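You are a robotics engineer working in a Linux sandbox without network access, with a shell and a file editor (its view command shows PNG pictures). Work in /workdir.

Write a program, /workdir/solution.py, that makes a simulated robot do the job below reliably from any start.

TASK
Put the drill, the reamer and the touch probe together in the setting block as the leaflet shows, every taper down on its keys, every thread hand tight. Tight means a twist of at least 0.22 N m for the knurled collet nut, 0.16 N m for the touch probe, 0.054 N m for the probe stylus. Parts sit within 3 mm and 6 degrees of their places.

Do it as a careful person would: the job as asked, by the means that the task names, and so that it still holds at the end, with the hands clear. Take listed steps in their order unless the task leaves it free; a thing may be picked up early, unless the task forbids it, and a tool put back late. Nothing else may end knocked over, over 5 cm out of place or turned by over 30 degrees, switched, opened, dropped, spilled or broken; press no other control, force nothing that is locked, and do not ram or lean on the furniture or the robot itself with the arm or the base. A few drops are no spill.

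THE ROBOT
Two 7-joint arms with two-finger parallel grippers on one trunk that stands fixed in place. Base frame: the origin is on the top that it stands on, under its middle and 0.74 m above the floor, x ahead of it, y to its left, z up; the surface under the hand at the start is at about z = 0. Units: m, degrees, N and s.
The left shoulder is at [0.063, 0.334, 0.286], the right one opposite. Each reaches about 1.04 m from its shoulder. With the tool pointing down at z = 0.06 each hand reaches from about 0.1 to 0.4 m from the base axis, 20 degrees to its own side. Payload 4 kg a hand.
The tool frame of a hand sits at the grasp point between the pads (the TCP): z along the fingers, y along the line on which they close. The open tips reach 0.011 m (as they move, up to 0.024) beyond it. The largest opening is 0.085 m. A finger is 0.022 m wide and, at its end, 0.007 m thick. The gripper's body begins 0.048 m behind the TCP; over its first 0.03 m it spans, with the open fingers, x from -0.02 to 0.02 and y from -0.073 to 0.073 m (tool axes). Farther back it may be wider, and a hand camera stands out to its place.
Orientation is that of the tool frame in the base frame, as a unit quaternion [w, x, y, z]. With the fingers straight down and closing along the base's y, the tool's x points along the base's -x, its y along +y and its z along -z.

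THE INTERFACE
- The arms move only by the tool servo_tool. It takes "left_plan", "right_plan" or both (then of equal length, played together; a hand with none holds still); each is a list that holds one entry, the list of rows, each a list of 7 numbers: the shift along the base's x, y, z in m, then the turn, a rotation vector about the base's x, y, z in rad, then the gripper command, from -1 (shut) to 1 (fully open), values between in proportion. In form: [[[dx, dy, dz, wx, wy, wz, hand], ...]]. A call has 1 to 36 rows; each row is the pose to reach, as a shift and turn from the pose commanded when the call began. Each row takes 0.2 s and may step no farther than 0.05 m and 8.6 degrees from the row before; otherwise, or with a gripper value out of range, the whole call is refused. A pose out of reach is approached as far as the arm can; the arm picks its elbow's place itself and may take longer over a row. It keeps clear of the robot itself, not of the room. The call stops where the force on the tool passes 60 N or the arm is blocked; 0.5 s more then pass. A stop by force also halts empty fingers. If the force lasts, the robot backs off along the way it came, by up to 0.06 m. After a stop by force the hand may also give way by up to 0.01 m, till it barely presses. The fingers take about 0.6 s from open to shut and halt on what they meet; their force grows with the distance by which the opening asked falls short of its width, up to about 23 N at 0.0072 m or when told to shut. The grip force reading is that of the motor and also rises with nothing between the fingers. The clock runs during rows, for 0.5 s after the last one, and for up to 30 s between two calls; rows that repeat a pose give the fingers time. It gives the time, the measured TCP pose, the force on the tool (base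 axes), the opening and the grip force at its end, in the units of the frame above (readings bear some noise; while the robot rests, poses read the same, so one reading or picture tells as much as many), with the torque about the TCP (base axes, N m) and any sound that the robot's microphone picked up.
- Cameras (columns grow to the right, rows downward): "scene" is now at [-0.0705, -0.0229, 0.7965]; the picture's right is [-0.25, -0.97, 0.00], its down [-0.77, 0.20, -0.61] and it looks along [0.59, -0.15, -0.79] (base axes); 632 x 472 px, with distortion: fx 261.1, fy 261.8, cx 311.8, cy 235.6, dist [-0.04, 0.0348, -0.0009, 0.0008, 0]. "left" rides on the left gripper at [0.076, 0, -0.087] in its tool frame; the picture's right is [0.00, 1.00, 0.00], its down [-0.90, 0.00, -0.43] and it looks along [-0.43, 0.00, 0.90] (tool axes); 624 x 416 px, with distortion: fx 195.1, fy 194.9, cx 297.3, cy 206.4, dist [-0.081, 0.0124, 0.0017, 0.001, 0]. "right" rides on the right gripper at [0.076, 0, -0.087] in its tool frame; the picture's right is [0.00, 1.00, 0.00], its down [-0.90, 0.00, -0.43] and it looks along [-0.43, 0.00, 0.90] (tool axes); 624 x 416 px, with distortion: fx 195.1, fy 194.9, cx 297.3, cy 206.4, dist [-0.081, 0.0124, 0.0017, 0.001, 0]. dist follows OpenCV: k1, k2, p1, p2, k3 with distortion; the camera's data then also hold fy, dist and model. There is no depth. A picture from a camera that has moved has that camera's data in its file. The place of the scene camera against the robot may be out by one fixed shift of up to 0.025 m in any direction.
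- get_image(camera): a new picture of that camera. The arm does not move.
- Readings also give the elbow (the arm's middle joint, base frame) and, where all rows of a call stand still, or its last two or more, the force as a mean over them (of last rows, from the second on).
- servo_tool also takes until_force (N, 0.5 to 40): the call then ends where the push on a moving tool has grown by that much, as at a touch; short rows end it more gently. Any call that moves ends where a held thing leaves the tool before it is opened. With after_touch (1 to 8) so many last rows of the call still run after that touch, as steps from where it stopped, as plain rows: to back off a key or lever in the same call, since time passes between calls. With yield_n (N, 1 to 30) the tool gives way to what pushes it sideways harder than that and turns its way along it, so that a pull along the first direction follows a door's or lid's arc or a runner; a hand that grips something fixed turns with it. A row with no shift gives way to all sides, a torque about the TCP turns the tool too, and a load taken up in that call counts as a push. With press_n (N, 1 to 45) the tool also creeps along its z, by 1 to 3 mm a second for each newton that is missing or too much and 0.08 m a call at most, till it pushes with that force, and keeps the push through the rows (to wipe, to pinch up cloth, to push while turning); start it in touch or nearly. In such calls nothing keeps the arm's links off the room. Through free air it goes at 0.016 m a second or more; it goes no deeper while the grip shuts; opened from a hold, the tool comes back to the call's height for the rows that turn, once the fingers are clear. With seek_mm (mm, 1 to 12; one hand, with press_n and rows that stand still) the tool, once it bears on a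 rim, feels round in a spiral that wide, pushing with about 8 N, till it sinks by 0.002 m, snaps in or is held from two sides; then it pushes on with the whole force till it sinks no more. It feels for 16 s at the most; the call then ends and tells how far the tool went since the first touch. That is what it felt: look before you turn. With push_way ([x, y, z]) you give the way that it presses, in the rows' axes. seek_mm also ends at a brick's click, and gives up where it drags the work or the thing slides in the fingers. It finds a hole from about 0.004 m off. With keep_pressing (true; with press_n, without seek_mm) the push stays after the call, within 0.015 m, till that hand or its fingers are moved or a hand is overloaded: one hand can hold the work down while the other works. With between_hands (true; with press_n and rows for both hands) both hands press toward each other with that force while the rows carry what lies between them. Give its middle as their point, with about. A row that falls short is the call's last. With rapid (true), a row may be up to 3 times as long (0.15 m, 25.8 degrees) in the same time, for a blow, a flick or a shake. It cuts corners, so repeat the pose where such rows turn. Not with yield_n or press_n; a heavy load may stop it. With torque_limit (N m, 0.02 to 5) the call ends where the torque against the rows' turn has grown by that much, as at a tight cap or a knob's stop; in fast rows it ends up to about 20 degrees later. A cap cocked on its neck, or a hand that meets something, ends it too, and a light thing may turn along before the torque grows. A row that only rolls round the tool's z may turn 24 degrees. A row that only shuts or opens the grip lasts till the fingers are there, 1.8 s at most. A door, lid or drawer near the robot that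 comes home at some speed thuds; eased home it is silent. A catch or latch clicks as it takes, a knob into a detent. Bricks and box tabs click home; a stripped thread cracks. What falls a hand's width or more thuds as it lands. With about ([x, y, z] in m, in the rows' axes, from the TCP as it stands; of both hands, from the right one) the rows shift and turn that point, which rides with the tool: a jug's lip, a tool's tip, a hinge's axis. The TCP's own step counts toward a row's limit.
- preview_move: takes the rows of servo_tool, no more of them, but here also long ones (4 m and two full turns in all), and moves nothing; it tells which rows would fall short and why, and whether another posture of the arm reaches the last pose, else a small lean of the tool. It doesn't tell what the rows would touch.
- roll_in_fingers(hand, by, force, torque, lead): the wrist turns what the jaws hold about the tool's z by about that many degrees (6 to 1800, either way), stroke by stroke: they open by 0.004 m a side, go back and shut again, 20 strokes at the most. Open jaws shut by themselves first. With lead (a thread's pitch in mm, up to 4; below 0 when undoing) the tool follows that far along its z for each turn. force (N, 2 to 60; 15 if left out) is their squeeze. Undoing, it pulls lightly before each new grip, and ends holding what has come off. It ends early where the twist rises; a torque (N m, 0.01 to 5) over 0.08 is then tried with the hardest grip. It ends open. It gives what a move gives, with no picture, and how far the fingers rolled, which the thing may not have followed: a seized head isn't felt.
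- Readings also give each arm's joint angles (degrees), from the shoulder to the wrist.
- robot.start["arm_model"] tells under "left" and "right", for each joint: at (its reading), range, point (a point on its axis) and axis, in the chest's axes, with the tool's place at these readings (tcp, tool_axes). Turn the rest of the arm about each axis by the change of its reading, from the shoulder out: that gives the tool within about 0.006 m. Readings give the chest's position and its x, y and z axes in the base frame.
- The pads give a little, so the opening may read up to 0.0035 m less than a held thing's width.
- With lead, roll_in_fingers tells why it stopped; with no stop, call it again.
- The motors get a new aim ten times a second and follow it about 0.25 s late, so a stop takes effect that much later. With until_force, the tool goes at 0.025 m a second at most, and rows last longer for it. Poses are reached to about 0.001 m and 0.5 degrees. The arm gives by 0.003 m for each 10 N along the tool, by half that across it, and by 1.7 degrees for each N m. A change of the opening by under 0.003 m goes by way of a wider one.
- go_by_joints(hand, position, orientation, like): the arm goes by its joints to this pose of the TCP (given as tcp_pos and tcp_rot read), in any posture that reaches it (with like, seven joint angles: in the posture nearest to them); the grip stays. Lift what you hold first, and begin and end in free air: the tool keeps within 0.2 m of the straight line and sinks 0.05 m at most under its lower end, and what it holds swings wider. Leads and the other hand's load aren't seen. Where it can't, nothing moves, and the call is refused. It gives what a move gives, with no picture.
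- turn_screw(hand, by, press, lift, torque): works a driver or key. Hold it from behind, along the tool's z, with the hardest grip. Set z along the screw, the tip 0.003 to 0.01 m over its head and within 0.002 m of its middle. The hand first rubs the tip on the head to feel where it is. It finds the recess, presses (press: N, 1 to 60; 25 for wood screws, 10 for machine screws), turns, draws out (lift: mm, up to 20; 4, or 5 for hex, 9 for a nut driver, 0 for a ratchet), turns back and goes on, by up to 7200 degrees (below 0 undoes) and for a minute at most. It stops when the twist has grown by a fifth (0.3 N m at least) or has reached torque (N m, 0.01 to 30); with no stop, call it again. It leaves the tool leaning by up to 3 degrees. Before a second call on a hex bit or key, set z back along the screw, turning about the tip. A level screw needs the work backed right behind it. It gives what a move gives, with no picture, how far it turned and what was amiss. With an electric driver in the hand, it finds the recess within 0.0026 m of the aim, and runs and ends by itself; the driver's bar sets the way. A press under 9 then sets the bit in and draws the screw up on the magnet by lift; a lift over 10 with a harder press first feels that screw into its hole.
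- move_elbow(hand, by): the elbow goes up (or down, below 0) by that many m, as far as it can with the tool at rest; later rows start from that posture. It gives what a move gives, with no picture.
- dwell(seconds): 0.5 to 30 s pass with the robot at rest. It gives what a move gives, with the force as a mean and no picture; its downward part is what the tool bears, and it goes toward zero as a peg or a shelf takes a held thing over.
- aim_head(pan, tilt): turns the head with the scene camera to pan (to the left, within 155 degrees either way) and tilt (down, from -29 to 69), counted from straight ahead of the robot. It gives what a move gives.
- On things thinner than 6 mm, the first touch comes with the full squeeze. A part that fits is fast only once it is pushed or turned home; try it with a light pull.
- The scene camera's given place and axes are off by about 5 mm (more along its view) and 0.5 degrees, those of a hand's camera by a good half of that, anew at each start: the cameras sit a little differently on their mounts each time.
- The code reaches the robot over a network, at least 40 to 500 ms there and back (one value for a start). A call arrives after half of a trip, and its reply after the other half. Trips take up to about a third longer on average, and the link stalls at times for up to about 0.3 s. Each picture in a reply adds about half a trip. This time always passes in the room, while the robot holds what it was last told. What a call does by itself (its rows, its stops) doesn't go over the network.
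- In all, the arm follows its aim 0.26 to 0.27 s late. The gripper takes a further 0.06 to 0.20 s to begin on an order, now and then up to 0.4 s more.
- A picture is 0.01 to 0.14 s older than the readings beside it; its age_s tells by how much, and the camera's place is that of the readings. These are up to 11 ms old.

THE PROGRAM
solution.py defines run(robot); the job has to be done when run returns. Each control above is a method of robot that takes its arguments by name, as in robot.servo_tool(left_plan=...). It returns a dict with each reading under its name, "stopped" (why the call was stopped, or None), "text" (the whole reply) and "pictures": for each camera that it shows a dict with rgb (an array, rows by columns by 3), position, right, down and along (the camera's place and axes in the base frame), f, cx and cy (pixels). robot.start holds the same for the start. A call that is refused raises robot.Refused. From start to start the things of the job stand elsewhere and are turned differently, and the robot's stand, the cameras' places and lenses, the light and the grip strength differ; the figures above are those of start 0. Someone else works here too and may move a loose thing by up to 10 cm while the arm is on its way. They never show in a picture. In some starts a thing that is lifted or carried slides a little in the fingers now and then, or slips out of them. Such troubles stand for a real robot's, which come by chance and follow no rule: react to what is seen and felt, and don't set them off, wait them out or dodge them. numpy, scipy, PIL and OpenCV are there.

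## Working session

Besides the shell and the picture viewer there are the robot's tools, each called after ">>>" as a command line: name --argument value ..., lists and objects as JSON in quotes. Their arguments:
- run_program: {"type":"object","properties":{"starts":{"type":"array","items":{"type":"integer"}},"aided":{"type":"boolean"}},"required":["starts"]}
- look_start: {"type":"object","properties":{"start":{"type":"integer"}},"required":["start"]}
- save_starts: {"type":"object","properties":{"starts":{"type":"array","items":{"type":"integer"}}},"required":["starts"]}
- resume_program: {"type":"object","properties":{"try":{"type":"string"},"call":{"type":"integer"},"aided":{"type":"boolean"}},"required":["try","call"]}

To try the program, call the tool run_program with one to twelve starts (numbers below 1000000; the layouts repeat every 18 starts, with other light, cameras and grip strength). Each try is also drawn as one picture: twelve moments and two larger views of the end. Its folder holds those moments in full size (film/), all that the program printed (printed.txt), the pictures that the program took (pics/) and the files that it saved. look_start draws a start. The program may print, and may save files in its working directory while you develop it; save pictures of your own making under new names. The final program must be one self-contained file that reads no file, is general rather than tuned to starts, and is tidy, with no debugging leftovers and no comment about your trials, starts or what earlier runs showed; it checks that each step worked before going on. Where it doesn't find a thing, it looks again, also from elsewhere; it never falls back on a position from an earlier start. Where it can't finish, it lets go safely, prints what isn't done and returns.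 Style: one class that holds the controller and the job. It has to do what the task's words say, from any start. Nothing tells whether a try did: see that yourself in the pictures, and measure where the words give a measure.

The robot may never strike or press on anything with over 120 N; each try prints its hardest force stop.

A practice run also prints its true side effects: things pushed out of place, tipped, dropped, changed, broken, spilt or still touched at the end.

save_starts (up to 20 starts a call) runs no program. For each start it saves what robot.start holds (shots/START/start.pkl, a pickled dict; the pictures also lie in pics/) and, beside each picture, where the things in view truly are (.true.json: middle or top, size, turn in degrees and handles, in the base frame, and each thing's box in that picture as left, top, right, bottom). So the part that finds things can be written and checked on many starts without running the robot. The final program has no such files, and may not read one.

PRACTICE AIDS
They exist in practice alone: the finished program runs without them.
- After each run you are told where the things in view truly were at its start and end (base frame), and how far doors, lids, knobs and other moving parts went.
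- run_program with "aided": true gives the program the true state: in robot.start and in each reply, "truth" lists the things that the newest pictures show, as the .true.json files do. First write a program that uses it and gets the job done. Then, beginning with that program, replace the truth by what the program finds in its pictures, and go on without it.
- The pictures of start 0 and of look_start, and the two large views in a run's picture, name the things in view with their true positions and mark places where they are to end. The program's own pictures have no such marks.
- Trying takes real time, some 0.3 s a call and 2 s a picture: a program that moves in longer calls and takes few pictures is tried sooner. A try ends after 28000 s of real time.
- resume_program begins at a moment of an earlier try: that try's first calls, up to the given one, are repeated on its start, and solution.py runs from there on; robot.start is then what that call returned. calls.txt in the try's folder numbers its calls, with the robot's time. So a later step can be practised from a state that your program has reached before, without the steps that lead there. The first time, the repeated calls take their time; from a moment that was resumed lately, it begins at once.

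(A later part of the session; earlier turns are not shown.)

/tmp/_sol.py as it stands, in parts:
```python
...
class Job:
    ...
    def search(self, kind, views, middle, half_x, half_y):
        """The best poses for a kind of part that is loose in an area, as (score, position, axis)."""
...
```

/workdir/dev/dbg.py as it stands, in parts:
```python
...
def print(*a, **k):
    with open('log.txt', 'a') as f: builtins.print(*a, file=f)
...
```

```bash
cd /workdir/dev; cat c_motion.py; cat dbg.py inj.py cfg_drop.py cfg_slide.py e9.py brief.sh
```

```text
Setback = RuntimeError


class Job:
    """The controller and the job."""

    def __init__(self, robot):
        self.robot = robot
        self.state = dict(robot.start)
        chest = np.array(self.state["chest position"])
        self.arms = {h: make_arm(self.state["arm_model"][h], chest) for h in HANDS}
        self.opening = {h: FULL_OPENING for h in HANDS}
        self.held = {h: None for h in HANDS}
        self.random = np.random.default_rng(0)
        self.fixtures = {}
        self.walls = []
        self.parts = [Thing(kind=kind, pos=None, axis=UP, last=None, socket=None, grip=None, tight=False, done=False,
                            tries=0, rolled=0, misses=0) for step in STEPS for kind, _ in step]
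        self.fumbles = []
        self.parked = set()
        self.visited = {h: [self.joints(h)] for h in HANDS}
        self.trunk = [rod((0, 0, 0), (0, 0, 0.065), 0.052), box((-0.045, 0, 0.075), np.eye(3), (0.12, 0.028, 0.018)),
                      rod((-0.03, 0, 0.09), (-0.16, 0, 0.8), 0.03), rod((-0.16, 0, 0.72), (-0.16, 0, 1.0), 0.13)]
        self.mounts = {camera: np.zeros(6) for camera in (*HANDS, "scene")}
        self.places = {}
        self.active = HANDS[0]
        self.work = np.array([0.3, 0, 0])

    # ------------------------------------------------------------ readings and plain moves

    def call(self, name, **arguments):
        reply = getattr(self.robot, name)(**arguments)
        self.state.update(reply)
        return reply

    def pose(self, hand):
        w, x, y, z = self.state[hand + "_tcp_rot"]
        return np.array(self.state[hand + "_tcp_pos"]), Rotation.from_quat([x, y, z, w]).as_matrix()

    def joints(self, hand):
        return np.radians(self.state[hand + "_joint angles"])

    def gap(self, hand):
        return self.state[hand + "_opening"]

    def force(self, hand):
        return np.array(self.state[hand + "_force"])

    def play(self, hand, rows, **options):
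        """Plays rows of (shift, turn) with the present grip."""
        grip = float(np.clip(2 * self.opening[hand] / FULL_OPENING - 1, -1, 1))
        plan = [[*map(float, shift), *map(float, twist), grip] for shift, twist in rows]
        return self.call("servo_tool", **{hand + "_plan": [plan]}, **options)

    def shift(self, hand, by, twist=np.zeros(3), step=0.03, turn_step=7.0, rest=0, **options):
        count = int(np.clip(np.ceil(max(norm(by) / step, np.degrees(norm(twist)) / turn_step)), 1, 36 - rest))
        shares = [min(1, (i + 1) / count) for i in range(count + rest)]
        return self.play(hand, [(s * by, s * twist) for s in shares], **options)

    def line(self, hand, pos, rot=None, **options):
        here, facing = self.pose(hand)
        return self.shift(hand, pos - here, np.zeros(3) if rot is None else to_rotvec(rot @ facing.T), **options)

    def fingers(self, hand, opening):
        self.opening[hand] = min(opening, FULL_OPENING)
        return self.shift(hand, np.zeros(3), rest=1)

    # ------------------------------------------------------------ room for the arms

    def things(self, without=()):
        """The solids on the bench."""
        solids = [s for name, group in self.fixtures.items() if name not in without for s in group]
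        for part in self.parts:
            if part.pos is not None and not any(part is p for p in (*without, *self.held.values())):
                solids += part_solids(part)
        return solids

    def feet(self, radius):
        return [rod(at_height(arm.shoulder, 0), arm.shoulder, radius) for arm in self.arms.values()]

    def carried(self, hand):
        """What the hand holds, as spheres in the tool frame."""
        part = self.held[hand]
        return np.zeros((0, 4)) if part is None else part_spheres(part.kind, part.grip.pos, part.grip.axis)

    def arm_solids(self, hand):
        points, _, pos, rot = forward(self.arms[hand], self.joints(hand))
        solids = [rod(at_height(points[0], 0), at_height(points[0], 0.34), 0.055)]
        for a, b, radius in ((points[1], points[3], 0.056), (points[3], points[5], 0.05)):
            solids.append(rod(a - radius * unit(b - a), b + radius * unit(b - a), radius))
        solids.append(rod(points[5], points[6], 0.046))
        solids.append(box(pos + rot @ (0.02, 0, -0.125), rot, (0.08, 0.05, 0.045)))
        solids.append(box(pos + rot @ (0, 0, -0.04), rot, (0.022, 0.075, 0.064)))
        for *centre, radius in placed(self.carried(hand), pos, rot):
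            solids.append(box(centre, np.eye(3), (radius, radius, radius)))
        return solids

    def room(self, hand, q, solids, opening=None, load=None, alone=False):
        """How much room (m) the arm has in each posture, beyond its links' allowances; alone: the other arm will make way."""
        points, _, pos, rot = forward(self.arms[hand], q)
        tool = hand_spheres(self.gap(hand) if opening is None else opening)
        tool = placed(np.concatenate([tool, self.carried(hand) if load is None else load]), pos, rot)
        links = link_spheres(points)
        robot = self.trunk + self.arm_solids(OTHER[hand])[:1 if alone and OTHER[hand] not in self.parked else None]
        foot = self.arms[hand].shoulder
        own = [rod(at_height(foot, 0), at_height(foot, 0.34), 0.055)]
        upper = tool[..., :, None, :3] - links[..., None, :8, :3]
        gaps = [clearance(tool, solids), (tool[..., 2] - tool[..., 3]).min(-1) + 0.001,
                clearance(tool, robot[:2] + own) - 0.008, clearance(tool, robot[2:] + self.walls) - 0.02,
                (norm(upper) - tool[..., 3:] - 0.056).min((-1, -2)) - 0.015,
                clearance(links[..., 2:, :], solids) - 0.012, (links[..., 2] - links[..., 3]).min(-1) - 0.015,
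                clearance(links, robot + self.walls, 0.09) - 0.022, clearance(links[..., 11:, :], own) - 0.01]
        return np.min(gaps, 0)

    def awkwardness(self, hand, q):
        """A cost for postures near the ends of the joints, near a straight wrist or with the elbow out."""
        arm = self.arms[hand]
        points = forward(arm, q)[0]
        line = unit(points[..., 5, :] - arm.shoulder)
        lean = np.sum((points[..., 3, :] - arm.shoulder) * unit(np.cross(UP, line)), -1)
        ends = np.maximum(1 - limit_room(arm, q) / np.radians([30, 20, 60, 12, 60, 20, 35]), 0)
        return 2 * np.sum(ends ** 2, -1) + 12 * lean ** 2

    def track(self, hand, q, poses):
        """Follows tool poses from postures q; returns the postures on the way and which starts get through."""
        arm, way, good = self.arms[hand], [], True
        for pos, rot in poses:
            q, error = refine(arm, q, pos, rot, 2)
            good = good & (error < 0.0015) & (limit_room(arm, q).min(-1) > np.radians(3))
            way.append(q)
        return np.stack(way, -2), good

    def solutions(self, hand, pos, rot, swivels=(-50, -25, 0, 25, 50)):
        """Joint angles for many tool poses: the angles, and the index of the pose that each belongs to."""
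        arm = self.arms[hand]
        q = postures(arm, pos, rot, np.array(swivels, float))
        index = np.repeat(np.arange(len(pos)), q.shape[1])
        q = q.reshape(-1, 7)
        keep = limit_room(arm, q).min(-1) > 0
        q, error = refine(arm, q[keep], pos[index[keep]], rot[index[keep]], 3)
        good = (error < 0.001) & (limit_room(arm, q).min(-1) > np.radians(4))
        return q[good], index[keep][good]

    def choose(self, hand, chains, costs, solids, least=0.002, start=None, **body):
        """Picks the best of several chains of tool poses, each (pos (n, 3), rot (n, 3, 3)) of one length.

        Returns its cost, its index and the postures at its first and last pose, or None."""
        if not len(chains):
            return None
        pos, rot = np.array([c[0] for c in chains]), np.array([c[1] for c in chains])
        start = self.joints(hand) if start is None else start
        q, index = self.solutions(hand, pos[:, 0], rot[:, 0])
        near, error = refine(self.arms[hand], np.tile(start, (len(pos), 1)), pos[:, 0], rot[:, 0], 8)
        q, index = np.concatenate([q, near[error < 0.001]]), np.concatenate([index, np.flatnonzero(error < 0.001)])
        if not len(q):
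            return None
        way, good = self.track(hand, q, [(pos[index, i], rot[index, i]) for i in range(pos.shape[1])])
        way, index = way[good], index[good]
        cost = np.asarray(costs)[index] + self.awkwardness(hand, way).max(-1)
        cost += 0.3 * np.abs(way[:, 0] - start).max(-1) + 0.05 * np.abs(way[:, 0] - start).sum(-1)
        order = np.argsort(cost)[:480]
        for first in range(0, len(order), 40):
            some = order[first:first + 40]
            free = self.room(hand, way[some], solids, **body).min(-1) > least
            if free.any():
                best = some[np.argmax(free)]
                return Thing(cost=cost[best], index=index[best], first=way[best, 0], last=way[best, -1])
        return None

    # ------------------------------------------------------------ free moves

    def route(self, hand, goal, solids):
        """Postures that lead to the goal with room to spare, joined by straight runs of the joints.

        Ways grow from both ends, first upward and then at random, till two of them can be joined."""
        def free(a, b):
            """The share of each run from postures a to postures b that comes before anything is too near."""
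            shares = (1 - np.cos(np.linspace(0, np.pi, int(effort(a, b).max() / 0.045) + 5))) / 2
            q = a + np.multiply.outer(shares, b - a)
            away = norm(forward(arm, q)[2][..., None, :] - end_pos)
            need = np.minimum(margin, (np.minimum(end_room, 0.01) - 0.002 + 5 * margin * away).min(-1))
            return shares[np.cumprod(self.room(hand, q[1:], solids) >= need[1:], 0).sum(0)]

        def grow(ways, first):
            tips = np.array([way[-1] for way in ways])
            if first:
                roots, rises = np.zeros(4, int), np.outer((0.04, 0.09, 0.16, 0.25), UP)
                aims = refine(arm, tips[roots], forward(arm, tips)[2] + rises, forward(arm, tips[roots])[3])[0]
            else:
                aims = ends[0] + self.random.uniform(-0.3, 1.3, (10, 7)) * (ends[1] - ends[0]) + self.random.normal(0, 0.45, (10, 7))
                aims = np.concatenate([aims, self.random.permutation(self.visited[hand][-8:])[:2]])
                some = self.random.integers(len(tips), size=8)
                roots = np.concatenate([effort(tips, aims[:, None]).argmin(1), some])
                _, _, pos, rot = forward(arm, tips[some])
                pos = pos + self.random.normal(0, 0.06, (8, 3)) + 0.04 * UP
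                aims = np.concatenate([aims, refine(arm, tips[some], pos, from_rotvec(self.random.normal(0, 0.2, (8, 3))) @ rot)[0]])
            steps = np.clip(aims, arm.limits[:, 0] + 0.08, arm.limits[:, 1] - 0.08) - tips[roots]
            steps *= np.minimum(1, 1.1 / (effort(0, steps) + 1e-6))[:, None]
            shares = free(tips[roots], tips[roots] + steps)
            ways += [ways[root] + [tips[root] + (1 if share == 1 else 0.7 * share) * step]
                     for root, share, step in zip(roots, shares, steps) if share * effort(0, step) > 0.06]

        arm, ends = self.arms[hand], np.array([self.joints(hand), goal])
        end_room, end_pos = self.room(hand, ends, solids), forward(arm, ends)[2]
        out, back, tried = [[ends[0]]], [[goal]], set()
        for attempt in range(70):
            margin = 0.02 if attempt < 8 else 0.008
            cost = effort(np.array([way[-1] for way in out])[:, None], np.array([way[-1] for way in back]))
            cost += 0.1 * np.add.outer(*[[len(way) for way in ways] for ways in (out, back)])
            for pair in tried:
                cost[pair] = np.inf
            for _ in range(min(8, cost.size - len(tried))):
                a, b = np.unravel_index(cost.argmin(), cost.shape)
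                if free(out[a][-1], back[b][-1]) == 1:
                    way, short = out[a] + back[b][::-1], []
                    while len(way) > 1:
                        way = way[next((i for i in range(len(way) - 1, 1, -1) if free(way[0], way[i]) == 1), 1):]
                        short.append(way[0])
                    return short
                tried.add((a, b))
                cost[a] += 0.3
                cost[:, b] += 0.3
                cost[a, b] = np.inf
            grow(out, attempt == 0)
            grow(back, attempt == 0)
        raise Setback(f"the {hand} arm finds no way")

    def run_joints(self, hand, goal):
        """One straight run of the joints: as tool rows where the arm follows by itself, else by its joints."""
        arm, start = self.arms[hand], self.joints(hand)
        fine = np.linspace(start, goal, 60)
        _, _, arc, rot = forward(arm, fine)
        pace = max(norm(np.diff(arc, axis=0)).max() / 0.038, np.abs(fine[1] - fine[0]).max() / 0.16,
                   norm(to_rotvec(rot[1:] @ np.swapaxes(rot[:-1], 1, 2))).max() / 0.13)
        count = int(np.ceil(59 * pace)) + 1
        _, _, pos, rot = forward(arm, np.linspace(start, goal, count + 1)[1:])
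        way, good = self.track(hand, start, zip(pos, rot))
        here, facing = self.pose(hand)
        twists = to_rotvec(rot @ facing.T)
        if (count < 35 and good and np.abs(way[-1] - goal).max() < 0.25 and limit_room(arm, way).min() > 0.15
                and norm(twists).max() < 2.8 and norm(np.diff(twists, axis=0, prepend=[np.zeros(3)])).max() < 0.149):
            rows = list(zip(pos - here, twists))
            self.unhindered(hand, self.play(hand, rows + rows[-1:]))
            if np.abs(self.joints(hand) - goal).max() < 0.3 and norm(self.pose(hand)[0] - pos[-1]) < 0.008:
                return
        elif (norm(arc - np.linspace(arc[0], arc[-1], 60)).max() > 0.13
              or arc[:, 2].min() < arc[[0, -1], 2].min() - 0.03):
            self.run_joints(hand, (start + goal) / 2)
            self.run_joints(hand, goal)
            return
        x, y, z, w = map(float, Rotation.from_matrix(rot[-1]).as_quat())
        try:
            self.unhindered(hand, self.call("go_by_joints", hand=hand, position=pos[-1].tolist(),
                                            orientation=[w, x, y, z], like=np.degrees(goal).tolist()))
        except self.robot.Refused as refusal:
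            if np.abs(goal - self.joints(hand)).max() < 0.4:
                raise Setback(f"the {hand} arm refuses: {refusal}") from None
            self.run_joints(hand, (self.joints(hand) + goal) / 2)
            self.run_joints(hand, goal)

    def unhindered(self, hand, reply):
        if reply["stopped"]:
            raise Setback(f"the {hand} arm stopped: {reply['stopped']}")

    def travel(self, hand, goal, solids=None):
        self.parked.discard(hand)
        for posture in self.route(hand, goal, self.things() if solids is None else solids):
            self.visited[hand].append(self.joints(hand))
            self.run_joints(hand, posture)

    def raised(self, hand):
        """A posture with the arm standing up over its own foot."""
        arm, start = self.arms[hand], self.joints(hand)
        q = np.radians([(base, lean, 0, bend, 0, wrist, np.clip(np.degrees(start[6]), -140, 140))
                        for base in range(-150, 151, 15) for lean in (-12, 0) for bend, wrist in ((25, 30), (40, 70))])
        points, _, pos, _ = forward(arm, q)
        nearest = np.minimum(norm(pos[:, :2] - self.work[:2]), norm(points[:, 5, :2] - self.work[:2]))
        cost = 0.5 * np.abs(q - start).max(-1) - nearest - 2 * pos[:, 2] - 3 * np.minimum(norm(pos[:, :2]), 0.4)
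        cost += 9 * ramp(self.room(hand, q, self.things()), 0.038, 0)
        return q[np.argmin(cost)]

    def park(self, hand):
        if hand not in self.parked:
            self.travel(hand, self.raised(hand))
            self.parked.add(hand)


import pickle, time, traceback
np.set_printoptions(precision=4, suppress=True, linewidth=200)
import builtins
say = builtins.print
def print(*a, **k):
    with open('log.txt', 'a') as f: builtins.print(*a, file=f)
_call = Job.call
def _logged(self, name, **k):
    try:
        r = _call(self, name, **k)
    except Exception as e:
        print('   !!', name, str(e)[:200]); raise
    self.ncall = getattr(self, 'ncall', 0) + 1
    h = k.get('hand') or ('left' if 'left_plan' in k else 'right' if 'right_plan' in k else None)
    if h:
        opts = {a: (round(b,3) if isinstance(b,float) else b) for a, b in k.items() if not a.endswith('_plan') and a not in ('hand', 'position', 'orientation', 'like')}
        extra = {a: (b[:150] if isinstance(b,str) else b) for a, b in r.items() if not a.startswith(('left_', 'right_', 'chest', 'head', 'left j', 'right j')) and a not in ('text', 't', 'pictures', 'truth') and b is not None}
        rows = k.get(h + '_plan')
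        what = f"{len(rows[0])}r {np.round(np.array(rows[0][-1][:3])*1000,1).tolist()} {np.degrees(norm(np.array(rows[0][-1][3:6]))):.0f}d" if rows else name
        print(f"   #{self.ncall} t{r['t']} {h[0]} {what} {opts or ''} -> {np.round(np.array(r[h+'_tcp_pos'])*1000,1).tolist()} F{r[h+'_force']} Mz{r[h+'_moment'][2]} o{r[h+'_opening']*1000:.1f} {extra or ''}".replace(', ',','), flush=True)
    return r
Job.call = _logged

_view_of = Job.view_of
def _dump(self, camera, picture):  # DUMP
    self.nview = getattr(self, 'nview', 0) + 1
    pickle.dump((picture, {k: v for k, v in self.state.items() if k != 'pictures'}, camera, dict(mounts=dict(self.mounts), places=dict(self.places), parts=self.parts, held=self.held, opening=self.opening, active=self.active)), open(f'v{self.nview:03d}.pkl', 'wb'))
    print(f'   view {self.nview} {camera}')
    return _view_of(self, camera, picture)
Job.view_of = _dump

_NAMES={'chuck':'collet chuck','shank':'probe shank','collet':'collet','nut':'knurled collet nut','probe':'touch probe','drill':'twist drill','reamer':'reamer','stylus':'probe stylus'}
def _miss(self,part,pos=None,axis=None,rot=np.eye(3)):
    pos=part.pos if pos is None else pos; axis=part.axis if axis is None else axis
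    m=pos+middle_of(part.kind)*axis
    ts=[t for t in self.state.get('truth',[]) if t['name']==_NAMES[part.kind]]
    if not ts: return f'at {(m*1000).round(1).tolist()} tilt {angle_between(axis,UP):.0f}'
    t=min(ts,key=lambda t:norm(m-t['centre']))
    return f"err {((m-t['centre'])@rot*1000).round(1).tolist()} tilt {angle_between(axis,UP):.0f}/{t['tilt']}"
Job.miss=_miss

_rng=np.random.default_rng()
_run_joints=Job.run_joints
def _dropping(self,hand,goal):
    part=self.held[hand]
    if part is not None and part.kind in DROP and not getattr(part,'dropped',0) and _rng.random()<0.7:
        part.dropped=1
        arm,start=self.arms[hand],self.joints(hand); mid=start+_rng.uniform(0.1,0.85)*(goal-start)
        _run_joints(self,hand,mid)
        v=unit(forward(arm,mid+0.02*(goal-start))[2]-forward(arm,mid)[2])
        print('INJECT drop',part.kind,self.carry_pose(hand)[0].round(3),self.carry_pose(hand)[1].round(2))
        self.opening[hand]=part.grip.width+0.012
        self.shift(hand,0.04*v,step=0.014); self.fingers(hand,0)
        raise Setback('injected')
    _run_joints(self,hand,goal)
Job.run_joints=_dropping
_lift=Job.lift
def _sliding(self,hand):
    _lift(self,hand); part=self.held[hand]
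    if part.kind in SLID and not getattr(part,'slid',0):
        part.slid=1; a=_rng.uniform(0,2*np.pi); d=_rng.uniform(0.003,0.007)*np.array([np.cos(a),0,np.sin(a)])
        part.grip.pos=part.grip.pos+d; print('INJECT slide',part.kind,d)
Job.lift=_sliding

DROP=("chuck","shank","collet","drill","reamer","nut","probe","stylus"); SLID=()

SLID=("chuck","shank","collet","drill","reamer","nut","probe","stylus"); DROP=()

def run(robot):
    j=Job(robot)
    t=time.process_time()
    try: j.work_through()
    except Exception: say(traceback.format_exc()[-700:])
    L=open('log.txt').read()
    say('done',sum(p.done for p in j.parts),'cpu',round(time.process_time()-t),'setbacks',L.count('SETBACK'),L.strip().split('\n')[-1][:200])
#!/bin/bash
# brief.sh RUN [from] [to]: short story of a run
awk -v a=${2:-0} -v b=${3:-1e9} '/^== /{t=$2} t>=a && t<=b' /workdir/runs/$1/log.txt | grep -v '^   #' | grep '^== \|SETBACK\|INJECT\|found\|plan \|observed\|measured\|!!\|Error' | sed -E 's/^ +//; s/stopped.*the held thing left.*/SLIP/; s/^== ([0-9]+)\.[0-9] [0-9]+/@\1/; s/\.[0-9]([],])/\1/g; s/, /,/g; s/plan_//; s/ tilt / /; s/observed/obs/; s/measured/meas/; s/SETBACK/!/' | cut -c1-110 | uniq | tr '\n' ';'; echo
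```

```bash
cd /workdir/runs; ls | tail -12; f=$(ls -d 021*13* | head -1); echo $f; grep -n -B3 -A2 'foot' $f/log.txt | grep -v 'view\|^--' | sed -E "s/'stopped': /S:/; s/\{'until_force': /uf/" | cut -c1-170 | head -90
```

```text
020_start14
020_start15
020_start16
020_start17
021_start0
021_start13
021_start14
021_start5
022_start1
022_start2
022_start3
022_start4
021_start13
98-   #62 t163.6 r 2r [0.7,-0.1,-4.3] 0d uf5} -> [268.5,-139.1,168.8] F[-0.1,-0.8,-4.8] Mz-0.02 o46.3 
99-   #63 t166.1 r 9r [-0.6,-0.3,-38.5] 0d uf5} -> [267.6,-140.0,130.5] F[-0.7,0.0,-4.1] Mz0.01 o46.3 
100-   #64 t169.7 r 16r [0.3,0.6,-39.2] 0d uf4} -> [268.7,-139.4,99.7] F[0.4,-0.8,-3.9] Mz0.01 o46.3 {S:"stopped in row 15 (right hand): the force on the tool changed by 
101:   foot [ 0.0007 -0.      0.0834]
102:   foot [ 0.0007 -0.      0.0834]
103:   foot [ 0.0007 -0.      0.0834]
104:   foot [ 0.0007 -0.      0.0834]
105-   #65 t171.0 r 2r [0.0,0.0,0.0] 0d  -> [267.8,-139.0,99.6] F[0.1,0.8,0.7] Mz0.02 o60.5 
106-   #66 t172.7 r 5r [-12.7,47.6,34.3] 0d  -> [255.1,-91.7,134.8] F[-0.9,0.8,-1.3] Mz-0.03 o60.7 
171-   #117 t300.5 l 2r [0.4,0.3,-6.0] 0d uf5} -> [356.3,-215.4,171.2] F[0.2,0.4,-4.4] Mz0.01 o45.9 
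172-   #118 t303.0 l 9r [0.1,-0.2,-37.6] 0d uf5} -> [356.3,-215.6,133.4] F[-0.1,-0.5,-5.2] Mz-0.01 o45.9 
173-   #119 t306.6 l 16r [0.1,0.0,-38.8] 0d uf4} -> [357.6,-216.3,104.6] F[2.4,-1.9,-4.2] Mz0.02 o45.9 {S:"stopped in row 14 (left hand): the force on the tool changed by
174:   foot [ 0.0011 -0.0006  0.085 ]
175:   foot [ 0.0011 -0.0006  0.085 ]
176:   foot [ 0.0011 -0.0006  0.085 ]
177:   foot [ 0.0011 -0.0006  0.085 ]
178-   #120 t307.9 l 2r [0.0,0.0,0.0] 0d  -> [356.8,-216.1,105.8] F[0.4,0.5,0.1] Mz-0.02 o60.4 
179-   #121 t309.4 l 4r [36.9,20.9,42.4] 0d  -> [393.3,-194.9,148.2] F[0.6,0.8,-0.7] Mz0.0 o60.4 
242-   #170 t421.2 r 2r [0.1,-0.2,-5.6] 0d uf5} -> [412.5,-303.7,167.5] F[0.7,-0.2,-5.0] Mz-0.01 o45.1 
243-   #171 t423.7 r 9r [0.5,0.6,-37.5] 0d uf5} -> [413.0,-302.5,128.5] F[-0.3,0.2,-4.8] Mz0.02 o45.1 
244-   #172 t427.2 r 15r [-0.0,-0.6,-37.5] 0d uf4} -> [413.4,-302.9,99.1] F[-0.7,0.4,-3.0] Mz-0.02 o45.1 {S:"stopped in row 14 (right hand): the force on the tool changed
245:   foot [0.0004 0.0002 0.0831]
246:   foot [0.0004 0.0002 0.0831]
247:   foot [0.0004 0.0002 0.0831]
248:   foot [0.0004 0.0002 0.0831]
249-   #173 t428.5 r 2r [0.0,0.0,0.0] 0d  -> [413.4,-303.0,99.1] F[0.3,0.8,-0.3] Mz0.03 o60.8 
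250-   #174 t430.0 r 4r [0.1,-54.7,24.7] 0d  -> [413.7,-358.4,125.0] F[-0.4,0.1,0.2] Mz0.01 o60.8 
309-   #218 t512.2 r 2r [0.3,0.0,-7.6] 0d uf5} -> [271.4,-152.8,190.6] F[-0.3,1.3,0.3] Mz0.01 o24.4 
310-   #219 t513.3 r 2r [0.1,-0.2,-5.1] 0d uf5} -> [272.2,-152.7,185.2] F[-0.7,0.1,-1.5] Mz0.03 o24.4 
311-   #220 t516.8 r 13r [-0.7,-0.3,-30.7] 1d uf4} -> [271.7,-153.2,157.6] F[0.5,0.1,0.5] Mz0.04 o24.4 {S:"stopped in row 13 (right hand): the force on the tool changed b
312:   foot [ 0.0002 -0.0002  0.1081]
313:   foot [ 0.0002 -0.0002  0.1081]
314:   foot [ 0.0002 -0.0002  0.1081]
315:   foot [ 0.0002 -0.0002  0.1081]
316-   #221 t518.1 r 2r [0.0,0.0,0.0] 0d  -> [271.2,-154.0,157.4] F[0.1,1.0,-0.3] Mz0.0 o39.7 
317-   #222 t520.2 r 7r [0.2,-0.0,90.0] 0d  -> [271.1,-153.6,246.8] F[0.2,-0.9,1.0] Mz0.01 o39.7 
358-   #253 t589.1 l 2r [-0.4,-0.8,-7.2] 0d uf5} -> [341.2,-224.2,190.6] F[0.3,-0.4,-0.3] Mz-0.01 o24.5 
359-   #254 t590.2 l 2r [1.1,0.5,-5.0] 0d uf5} -> [343.0,-223.7,185.5] F[0.3,-0.3,-1.1] Mz0.03 o24.5 
360-   #255 t593.7 l 13r [-0.7,-0.0,-30.9] 0d uf4} -> [342.5,-223.6,157.4] F[-0.2,0.2,-0.3] Mz0.01 o24.5 {S:"stopped in row 13 (left hand): the force on the tool changed 
361:   foot [0.0002 0.0002 0.1078]
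362:   foot [0.0002 0.0002 0.1078]
363:   foot [0.0002 0.0002 0.1078]
364:   foot [0.0002 0.0002 0.1078]
365-   #256 t595.2 l 2r [0.0,0.0,0.0] 0d  -> [342.3,-223.7,157.3] F[0.1,-0.2,0.0] Mz-0.03 o39.6 
366-   #257 t597.3 l 7r [-0.2,-0.2,90.0] 0d  -> [342.2,-223.6,247.7] F[0.0,-0.1,0.0] Mz-0.02 o39.6 
404-   #284 t656.6 r 2r [0.6,-0.5,-6.3] 0d uf5} -> [271.1,-153.0,234.8] F[0.7,-0.5,0.5] Mz0.02 o10.2 
405-   #285 t657.8 r 2r [0.5,0.3,-5.7] 0d uf5} -> [271.6,-152.9,228.7] F[0.2,0.7,-0.3] Mz-0.01 o10.2 
406-   #286 t662.0 r 17r [-0.0,0.2,-40.6] 0d uf4} -> [272.3,-153.6,191.0] F[0.2,-0.1,-0.3] Mz0.0 o10.2 {S:"stopped in row 17 (right hand): the force on the tool changed b
407:   foot [ 0.0011 -0.0007  0.1079]
408:   foot [ 0.0011 -0.0007  0.1079]
409:   foot [ 0.0011 -0.0007  0.1079]
410:   foot [ 0.0011 -0.0007  0.1079]
411-   #287 t663.5 r 2r [0.0,0.0,0.0] 0d  -> [272.3,-153.6,191.0] F[0.3,-0.6,-0.8] Mz-0.03 o24.5 
412-   #288 t665.6 r 7r [-0.4,-0.4,90.0] 0d  -> [271.7,-153.8,281.6] F[0.3,-0.2,0.3] Mz0.02 o24.5 
447-   #312 t709.9 r 2r [-0.1,-0.7,-6.8] 0d uf5} -> [343.1,-224.9,223.8] F[-0.3,0.1,-0.4] Mz0.0 o9.7 
448-   #313 t711.0 r 2r [-0.5,1.2,-5.4] 1d uf5} -> [342.7,-223.5,218.8] F[-0.2,0.0,0.3] Mz0.01 o9.7 
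449-   #314 t712.7 r 17r [-0.1,-0.2,-41.4] 0d uf4} -> [343.5,-223.5,212.0] F[-0.1,0.4,-0.3] Mz-0.01 o9.7 {S:"stopped in row 5 (right hand): the force on the tool changed 
450:   foot [0.0009 0.0005 0.1396]
451-   #315 t715.0 r 8r [0.0,0.0,0.0] 0d {'press_n': 7,'push_way': [0,0,-1]} -> [343.5,-223.7,191.4] F[0.6,0.2,-0.2] Mz0.02 o9.7 
452:   foot [0.0009 0.0003 0.119 ]
453:   foot [0.0009 0.0003 0.119 ]
454:   foot [0.0009 0.0003 0.119 ]
455-   #316 t716.5 r 2r [0.0,0.0,0.0] 0d  -> [343.6,-223.7,191.4] F[0.0,0.7,-0.3] Mz-0.01 o23.7 
456-   #317 t718.6 r 7r [0.2,0.5,90.0] 0d  -> [343.7,-221.6,280.8] F[0.4,-0.5,-0.3] Mz0.03 o23.7 
511-   #355 t789.6 r 2r [-0.6,0.3,-5.1] 0d uf5} -> [275.5,-156.8,234.2] F[-0.1,-0.7,-1.4] Mz0.01 o42.8 
512-   #356 t792.7 r 12r [-0.0,-0.1,-53.5] 0d uf5} -> [276.8,-156.4,180.1] F[0.2,0.5,-0.8] Mz-0.03 o42.8 
513-   #357 t795.7 r 13r [-1.3,-0.5,-31.9] 0d uf4} -> [275.4,-156.8,155.4] F[-0.2,2.5,0.9] Mz-0.01 o42.8 {S:"stopped in row 12 (right hand): the force on the tool changed
514:   foot [-0.0001  0.0002  0.1242]
515:   foot [-0.0001  0.0002  0.1242]
516:   foot [-0.0001  0.0002  0.1242]
517:   foot [-0.0001  0.0002  0.1242]
518-   #358 t797.2 r 2r [0.0,0.0,0.0] 0d  -> [275.0,-157.3,155.3] F[-0.3,-0.1,0.7] Mz-0.01 o57.4 
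519-   #359 t798.7 r 4r [14.7,-14.5,56.3] 0d  -> [289.8,-172.6,211.8] F[-0.1,-1.0,0.1] Mz0.01 o57.4 
603-   #423 t1014.4 r 2r [0.5,-0.1,-4.7] 0d uf5} -> [342.9,-223.6,235.3] F[0.0,-0.4,-2.2] Mz0.03 o43.0 
604-   #424 t1017.5 r 12r [-0.6,0.1,-53.4] 0d uf5} -> [341.8,-223.2,181.7] F[-0.8,0.2,-1.4] Mz0.01 o43.0 
605-   #425 t1020.5 r 13r [0.5,-0.3,-32.3] 1d uf4} -> [342.4,-223.7,156.5] F[0.1,-0.7,0.0] Mz-0.02 o43.0 {S:"stopped in row 12 (right hand): the force on the tool changed
606:   foot [ 0.0001 -0.0001  0.1241]
607:   foot [ 0.0001 -0.0001  0.1241]
608:   foot [ 0.0001 -0.0001  0.1241]
609:   foot [ 0.0001 -0.0001  0.1241]
610-   #426 t1086.4 r roll_in_fingers {'by': 900,'lead': 1.5,'torque': 0.4} -> [342.4,-222.7,153.1] F[-0.7,-0.9,0.0] Mz-0.01 o64.3 {'fingers rolled': 850.0,'strokes': 6}
611-   #427 t1126.2 r roll_in_fingers {'by': 900,'lead': 1.5,'torque': 0.4} -> [342.6,-222.9,153.4] F[0.2,0.1,-0.5] Mz0.0 o64.2 {S:'the twist at the wrist rose to the tor
647-   #453 t1172.8 r 2r [-0.6,-0.4,-6.4] 0d uf5} -> [413.0,-295.2,160.8] F[-0.7,-0.3,-3.1] Mz-0.03 o44.1 
648-   #454 t1173.9 r 2r [-0.0,0.3,-5.1] 0d uf5} -> [412.9,-295.4,155.3] F[0.2,-0.2,-2.1] Mz-0.01 o44.1 
649-   #455 t1175.9 r 8r [0.1,0.5,-19.6] 1d uf4} -> [413.4,-294.8,143.3] F[0.0,0.4,-1.8] Mz0.04 o44.1 {S:"stopped in row 7 (right hand): the force on the tool changed by 
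650:   foot [ 0.0003 -0.      0.1126]
651:   foot [ 0.0003 -0.      0.1126]
652:   foot [ 0.0003 -0.      0.1126]
653:   foot [ 0.0003 -0.      0.1126]
654-   #456 t1240.7 r roll_in_fingers {'by': 900,'lead': 1.5,'torque': 0.33} -> [413.8,-294.2,140.0] F[0.4,-0.1,0.4] Mz0.0 o66.6 {'fingers rolled': 900.0,'strokes': 6}
```

```bash
cd /workdir/runs; for f in 022_start1 022_start2 022_start3 022_start4; do echo $f; awk '/in hand/{ih=$0} /press_n.*push_way/{ if(!p){print ih; print last}; p=1; print; next} /foot/{ if($0!=last && p) print; last=$0; next} /SETBACK|measured/{if(q||p)print; q=0} /^   #/{if(p)q=1; p=0}' $f/log.txt | sed -E "s/'stopped': /S:/; s/'push_way': \[0,0,-1\]//; s/8r \[0.0,0.0,0.0\] 0d//; s/-> \[[^]]*\]//; s/^ +//" | cut -c1-150 | head -42; done
```

```text
022_start1
022_start2
in hand collet 75 5.7 believed err [-5.7, -1.1, -2.5] tilt 0/16
foot [ 0.     -0.0004  0.1263]
#512 t1099.1 l  {'press_n': 7,}  F[-2.5,-1.5,6.5] Mz0.01 o24.1 
foot [-0.0006 -0.0008  0.1249]
#513 t1104.4 l  {'press_n': 7,,'seek_mm': 4}  F[-1.1,-0.8,0.7] Mz0.0 o23.7 {S:'stopped in row 8 (left hand): it sank and bears again,or is held from t
foot [-0.0117 -0.0035  0.1115]
#514 t1106.6 l  {'press_n': 7,}  F[-0.9,0.7,5.7] Mz0.03 o23.7 
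measured collet 0.07 0.136 err [3.3, 1.3, 13.0] tilt 0/57
in hand collet 75 2.5 believed err [-1.5, 0.5, -0.3] tilt 0/2
foot [-0.0009 -0.0001  0.1189]
#597 t1293.2 r  {'press_n': 7,}  F[-1.5,-2.3,5.6] Mz0.15 o23.7 
foot [-0.0012  0.0001  0.1175]
#598 t1310.0 r  {'press_n': 7,,'seek_mm': 4}  F[1.5,-0.1,5.8] Mz-0.28 o23.7 {'the right tool went since the first touch': [0.0033,0.0029,-0.0038]}
foot [0.0013 0.0018 0.114 ]
#599 t1312.2 r  {'press_n': 7,}  F[0.6,-0.5,6.5] Mz-0.27 o23.7 
measured collet 0.32 0.108 err [-1.1, 0.5, 0.0] tilt 0/0
in hand drill 60 4.6 believed err [1.3, 1.4, -2.8] tilt 0/178
foot [ 0.0003 -0.0005  0.1083]
#712 t1516.9 r  {'press_n': 7,}  F[0.3,-0.6,4.8] Mz0.01 o9.7 
measured drill -0.15 0.109 err [-16.7, 0.3, 8.5] tilt 0/146
in hand drill 75 5.7 believed err [-0.7, 0.0, 0.1] tilt 0/0
foot [ 0.0001 -0.0004  0.1075]
#1199 t2797.6 r  {'press_n': 7,}  F[-0.1,-1.4,7.5] Mz-0.01 o9.6 
measured drill 0.58 0.1135 err [0.3, 0.3, 5.0] tilt 0/0
022_start3
in hand shank 55 0.0 believed err [-0.0, 0.2, 0.2] tilt 0/0
foot [0.0002 0.0004 0.0869]
#181 t481.2 l  {'press_n': 7,}  F[-1.2,0.6,2.8] Mz-0.05 o45.3 
foot [0.0002 0.0006 0.0866]
measured shank 0.14 0.078 err [0.3, -0.3, -0.5] tilt 0/0
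in hand collet 0 0.0 believed err [-0.3, -0.1, -0.6] tilt 0/1
foot [-0.      0.0005  0.1078]
#309 t811.9 l  {'press_n': 7,}  F[-1.4,2.3,7.3] Mz-0.02 o24.7 
measured collet 0.45 0.107 err [-0.3, -1.0, -1.0] tilt 0/0
in hand collet 75 2.5 believed err [0.1, -0.2, -0.1] tilt 0/1
foot [0.0003 0.0007 0.1152]
#383 t1016.5 l  {'press_n': 7,}  F[-0.4,1.0,6.9] Mz0.03 o24.5 
measured collet 0.2 0.1085 err [-0.5, 0.4, 0.5] tilt 0/0
in hand drill 48 5.1 believed err [0.2, -0.7, -0.8] tilt 0/1
foot [0.001  0.0012 0.1088]
#849 t2377.9 r  {'press_n': 7,}  F[-0.9,0.0,6.9] Mz-0.01 o9.5 
measured drill 0.47 0.1075 err [-0.3, -1.0, -1.0] tilt 0/0
in hand reamer 75 5.7 believed err [2.4, 0.2, 0.6] tilt 0/176
foot [0.0002 0.0012 0.1395]
#883 t2469.3 r  {'press_n': 7,}  F[-1.3,-0.2,5.5] Mz0.01 o9.6 
foot [0.0006 0.0015 0.1394]
#884 t2486.5 r  {'press_n': 7,,'seek_mm': 4}  F[-1.1,-0.7,7.9] Mz0.05 o9.6 {'the right tool went since the first touch': [0.0001,-0.004,-0.002]}
foot [ 0.0028 -0.0025  0.1372]
SETBACK the reamer does not go in 
in hand reamer 75 5.7 believed err [4.9, -0.2, -0.2] tilt 0/173
foot [-0.0005 -0.      0.1376]
#893 t2500.7 r  {'press_n': 7,}  F[0.6,-0.8,5.8] Mz-0.01 o9.6 
foot [-0.0001  0.0001  0.1374]
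#894 t2511.0 r  {'press_n': 7,,'seek_mm': 7}  F[0.2,-0.5,2.1] Mz-0.02 o9.6 {S:'stopped in row 8 (right hand): it sank and bears again,or is held from 
foot [ 0.0002 -0.0051  0.1035]
#895 t2513.6 r  {'press_n': 7,}  F[-0.5,-1.4,5.3] Mz0.0 o9.6 
measured reamer 0.22 0.1125 err [-0.5, 0.4, 4.5] tilt 0/180
in hand nut 48 1.9 believed err [-0.1, 0.5, -0.5] tilt 0/0
foot [-0.0001  0.0005  0.1311]
#1080 t3057.2 r  {'press_n': 7,}  F[-1.5,-2.8,5.4] Mz0.01 o41.7 
foot [0.0005 0.     0.1243]
measured nut 0.48 0.125 err [0.5, -0.6, 0.5] tilt 0/0
in hand probe 20 1.3 believed err [0.6, -0.2, -0.1] tilt 0/0
foot [0.0007 0.0018 0.1204]
#1126 t3245.9 r  {'press_n': 7,}  F[-2.7,-3.6,6.4] Mz0.05 o43.7 
foot [0.0003 0.0005 0.1129]
measured probe 0.4 0.114 err [0.3, -0.3, 1.0] tilt 0/0
022_start4
in hand shank 55 0.0 believed err [-0.9, 0.2, 0.1] tilt 0/0
foot [0.0012 0.0003 0.0875]
#300 t679.3 r  {'press_n': 7,}  F[2.8,-0.5,2.9] Mz0.03 o45.6 
foot [0.0012 0.0003 0.0873]
measured shank 0.21 0.0845 err [-0.8, -0.7, 0.0] tilt 0/0
in hand collet 20 1.3 believed err [1.4, 0.0, -0.5] tilt 0/1
foot [ 0.0004 -0.0003  0.1096]
#346 t766.9 r  {'press_n': 7,}  F[-1.9,-2.9,8.0] Mz0.04 o23.7 
measured collet 0.36 0.108 err [0.2, -0.7, 0.0] tilt 0/0
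in hand collet 0 0.0 believed err [-0.5, 0.3, -0.5] tilt 0/1
foot [0.0001 0.0008 0.1082]
#379 t831.6 r  {'press_n': 7,}  F[-0.9,-2.8,7.2] Mz0.02 o24.4 
measured collet 0.37 0.108 err [0.2, -0.7, 0.0] tilt 0/0
in hand drill 60 5.4 believed err [-0.1, -0.2, 0.8] tilt 0/5
foot [ 0.0002 -0.0002  0.1418]
#441 t961.7 l  {'press_n': 7,}  F[-0.8,0.3,6.1] Mz0.02 o9.6 
foot [-0.0001  0.0001  0.1418]
#442 t978.5 l  {'press_n': 7,,'seek_mm': 4}  F[1.1,0.1,7.1] Mz-0.02 o10.1 {'the left tool went since the first touch': [-0.0027,-0.0027,-0.0038]}
foot [-0.0027 -0.0021  0.1379]
SETBACK the drill does not go in 
in hand drill 60 5.4 believed err [-2.6, -0.4, 3.8] tilt 0/7
foot [0.0006 0.0001 0.138 ]
#451 t989.4 l  {'press_n': 7,}  F[1.2,-0.2,5.9] Mz-0.03 o9.5 
foot [0.0003 0.0005 0.1379]
#452 t1006.2 l  {'press_n': 7,,'seek_mm': 7}  F[1.5,1.0,4.9] Mz0.02 o9.8 {'the left tool went since the first touch': [-0.0049,-0.0028,-0.0045]}
foot [-0.0039 -0.002   0.1335]
measured drill -0.19 0.114 err [142.2, -4.7, 153.5] tilt 0/90
in hand drill 48 5.1 believed err [-0.6, -0.3, -0.6] tilt 0/1
foot [ 0.0007 -0.0001  0.1091]
#496 t1110.6 l  {'press_n': 7,}  F[0.6,0.7,5.6] Mz0.02 o10.1 
measured drill 0.55 0.1085 err [-0.8, -0.7, 0.0] tilt 0/0
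in hand reamer 0 0.0 believed err [-0.2, 0.3, -0.0] tilt 0/0
foot [-0.0001  0.      0.108 ]
#525 t1164.1 l  {'press_n': 7,}  F[0.1,1.4,5.3] Mz-0.01 o9.6 
measured reamer 0.2 0.109 err [0.2, 0.3, 1.0] tilt 0/0
in hand stylus 75 3.9 believed err [-0.0, -0.3, -0.4] tilt 0/1
foot [-0.     -0.0003  0.1508]
#953 t2434.5 l  {'press_n': 7,}  F[-0.2,-2.0,8.8] Mz-0.02 o12.8 
foot [ 0.     -0.0002  0.1506]
#954 t2444.0 l  {'press_n': 7,,'seek_mm': 4}  F[-0.4,-1.4,0.0] Mz0.03 o12.8 {S:'stopped in row 8 (left hand): it sank and bears again,or is held from 
foot [ 0.0027 -0.0069  0.15  ]
measured stylus -0.01 0.144 err [-50.8, 119.3, 165.2] tilt 0/90
```

```bash
cd /workdir/runs; python - <<'E'
import glob,re,collections
D=collections.defaultdict(list)
for f in sorted(glob.glob('019*/log.txt')+glob.glob('02[0-2]*/log.txt')):
    L=[l for l in open(f) if 'measured' in l or l.startswith('==')]
    for a,b in zip(L,L[1:]+['==']):
        if 'measured' in a and b.startswith('=='):
            m=re.search(r'measured (\w+) (\S+) (\S+) err \[(.*?)\] tilt (\S+)',a)
            if m:
                e=[float(x) for x in m[4].split(',')]
                if abs(e[0])+abs(e[1])<3 and m[5]=='0/0': D[m[1]].append((e[2],float(m[2])))
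for k,v in D.items(): print(k,len(v),'err',sorted(x[0] for x in v)[:3],sorted(x[0] for x in v)[-4:],'score',sorted(x[1] for x in v)[:4])
E
grep -h -B1 'foot' 021*/log.txt | grep -A1 'o12\.[0-9]' | grep foot | uniq; grep -n 'measured drill' 022_start2/log.txt
```

```text
chuck 21 err [-1.5, -1.5, -1.5] [-0.5, -0.5, 0.0, 0.5] score [0.33, 0.34, 0.35, 0.35]
shank 8 err [-2.0, -1.5, -1.0] [-1.0, -0.5, -0.5, -0.5] score [0.17, 0.2, 0.2, 0.21]
collet 15 err [-0.5, -0.5, -0.5] [1.0, 1.0, 1.0, 1.0] score [0.21, 0.22, 0.26, 0.26]
drill 8 err [-1.5, -1.5, -1.0] [-0.5, 0.0, 0.0, 0.5] score [0.39, 0.4, 0.42, 0.43]
reamer 6 err [-0.5, -0.5, -0.5] [-0.5, 0.0, 0.0, 0.5] score [0.2, 0.25, 0.25, 0.26]
nut 21 err [-1.5, -1.0, -1.0] [0.5, 0.5, 0.5, 1.0] score [0.37, 0.4, 0.4, 0.4]
probe 11 err [-0.5, 0.0, 0.5] [1.0, 1.0, 1.5, 1.5] score [0.3, 0.32, 0.37, 0.38]
stylus 6 err [-0.8, -0.8, -0.8] [-0.8, -0.8, -0.3, -0.3] score [0.21, 0.24, 0.28, 0.28]
   foot [0.0002 0.0003 0.1462]
   foot [ 0.0004 -0.0003  0.1464]
   foot [ 0.0005 -0.0005  0.1464]
1053:   measured drill -0.15 0.109 err [-16.7, 0.3, 8.5] tilt 0/146
1057:   measured drill 0.03 0.109 err [-16.7, 0.3, 8.5] tilt 0/146
1062:   measured drill -0.0 0.109 err [-16.7, 0.3, 8.5] tilt 0/146
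1082:   measured drill -0.07 0.121 err [-16.7, 0.3, 20.5] tilt 0/146
1086:   measured drill 0.15 0.117 err [-16.7, 0.3, 16.5] tilt 0/146
1090:   measured drill 0.37 0.1175 err [-16.7, 0.3, 17.0] tilt 0/146
1094:   measured drill 0.17 0.1175 err [-16.7, 0.3, 17.0] tilt 0/146
1125:   measured drill -0.18 0.1355 err [-16.7, 0.3, 35.0] tilt 0/146
1129:   measured drill -0.21 0.1205 err [-16.7, 0.3, 20.0] tilt 0/146
1132:   measured drill -0.19 0.1205 err [-16.7, 0.3, 20.0] tilt 0/146
1178:   measured drill 0.09 0.1135 err [-16.7, 0.3, 13.0] tilt 0/146
1182:   measured drill -0.04 0.105 err [-16.7, 0.3, 4.5] tilt 0/146
1186:   measured drill -0.07 0.115 err [-16.7, 0.3, 14.5] tilt 0/146
1262:   measured drill -0.02 0.121 err [-16.7, 0.3, 20.5] tilt 0/146
1266:   measured drill -0.11 0.1205 err [-15.7, -3.7, 20.0] tilt 0/147
1269:   measured drill -0.14 0.1185 err [-15.7, -3.7, 18.0] tilt 0/147
1316:   measured drill 0.0 0.144 err [-15.7, -3.7, 43.5] tilt 0/147
1320:   measured drill 0.17 0.1185 err [-15.7, -3.7, 18.0] tilt 0/147
1324:   measured drill 0.04 0.119 err [-15.7, -3.7, 18.5] tilt 0/147
1397:   measured drill -0.17 0.1305 err [-15.7, -3.7, 30.0] tilt 0/147
1401:   measured drill -0.16 0.1305 err [3.3, 17.3, 30.0] tilt 0/147
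1404:   measured drill -0.11 0.1145 err [3.3, 17.3, 14.0] tilt 0/147
1454:   measured drill -0.19 0.1095 err [3.3, 17.3, 9.0] tilt 0/147
1458:   measured drill -0.15 0.109 err [3.3, 17.3, 8.5] tilt 0/147
1462:   measured drill -0.15 0.105 err [3.3, 17.3, 4.5] tilt 0/147
1537:   measured drill -0.16 0.1225 err [3.3, 17.3, 22.0] tilt 0/147
1541:   measured drill -0.16 0.1055 err [3.3, 17.3, 5.0] tilt 0/147
1544:   measured drill -0.19 0.1095 err [3.3, 17.3, 9.0] tilt 0/147
1593:   measured drill 0.0 0.143 err [-200.7, 15.3, 182.5] tilt 0/90
1597:   measured drill -0.19 0.1395 err [-193.7, 18.3, 179.0] tilt 0/90
1601:   measured drill -0.21 0.1125 err [-193.7, 18.3, 152.0] tilt 0/90
1706:   measured drill 0.58 0.1135 err [0.3, 0.3, 5.0] tilt 0/0
1712:   measured drill 0.5 0.107 err [0.3, 0.3, -1.5] tilt 0/0
```

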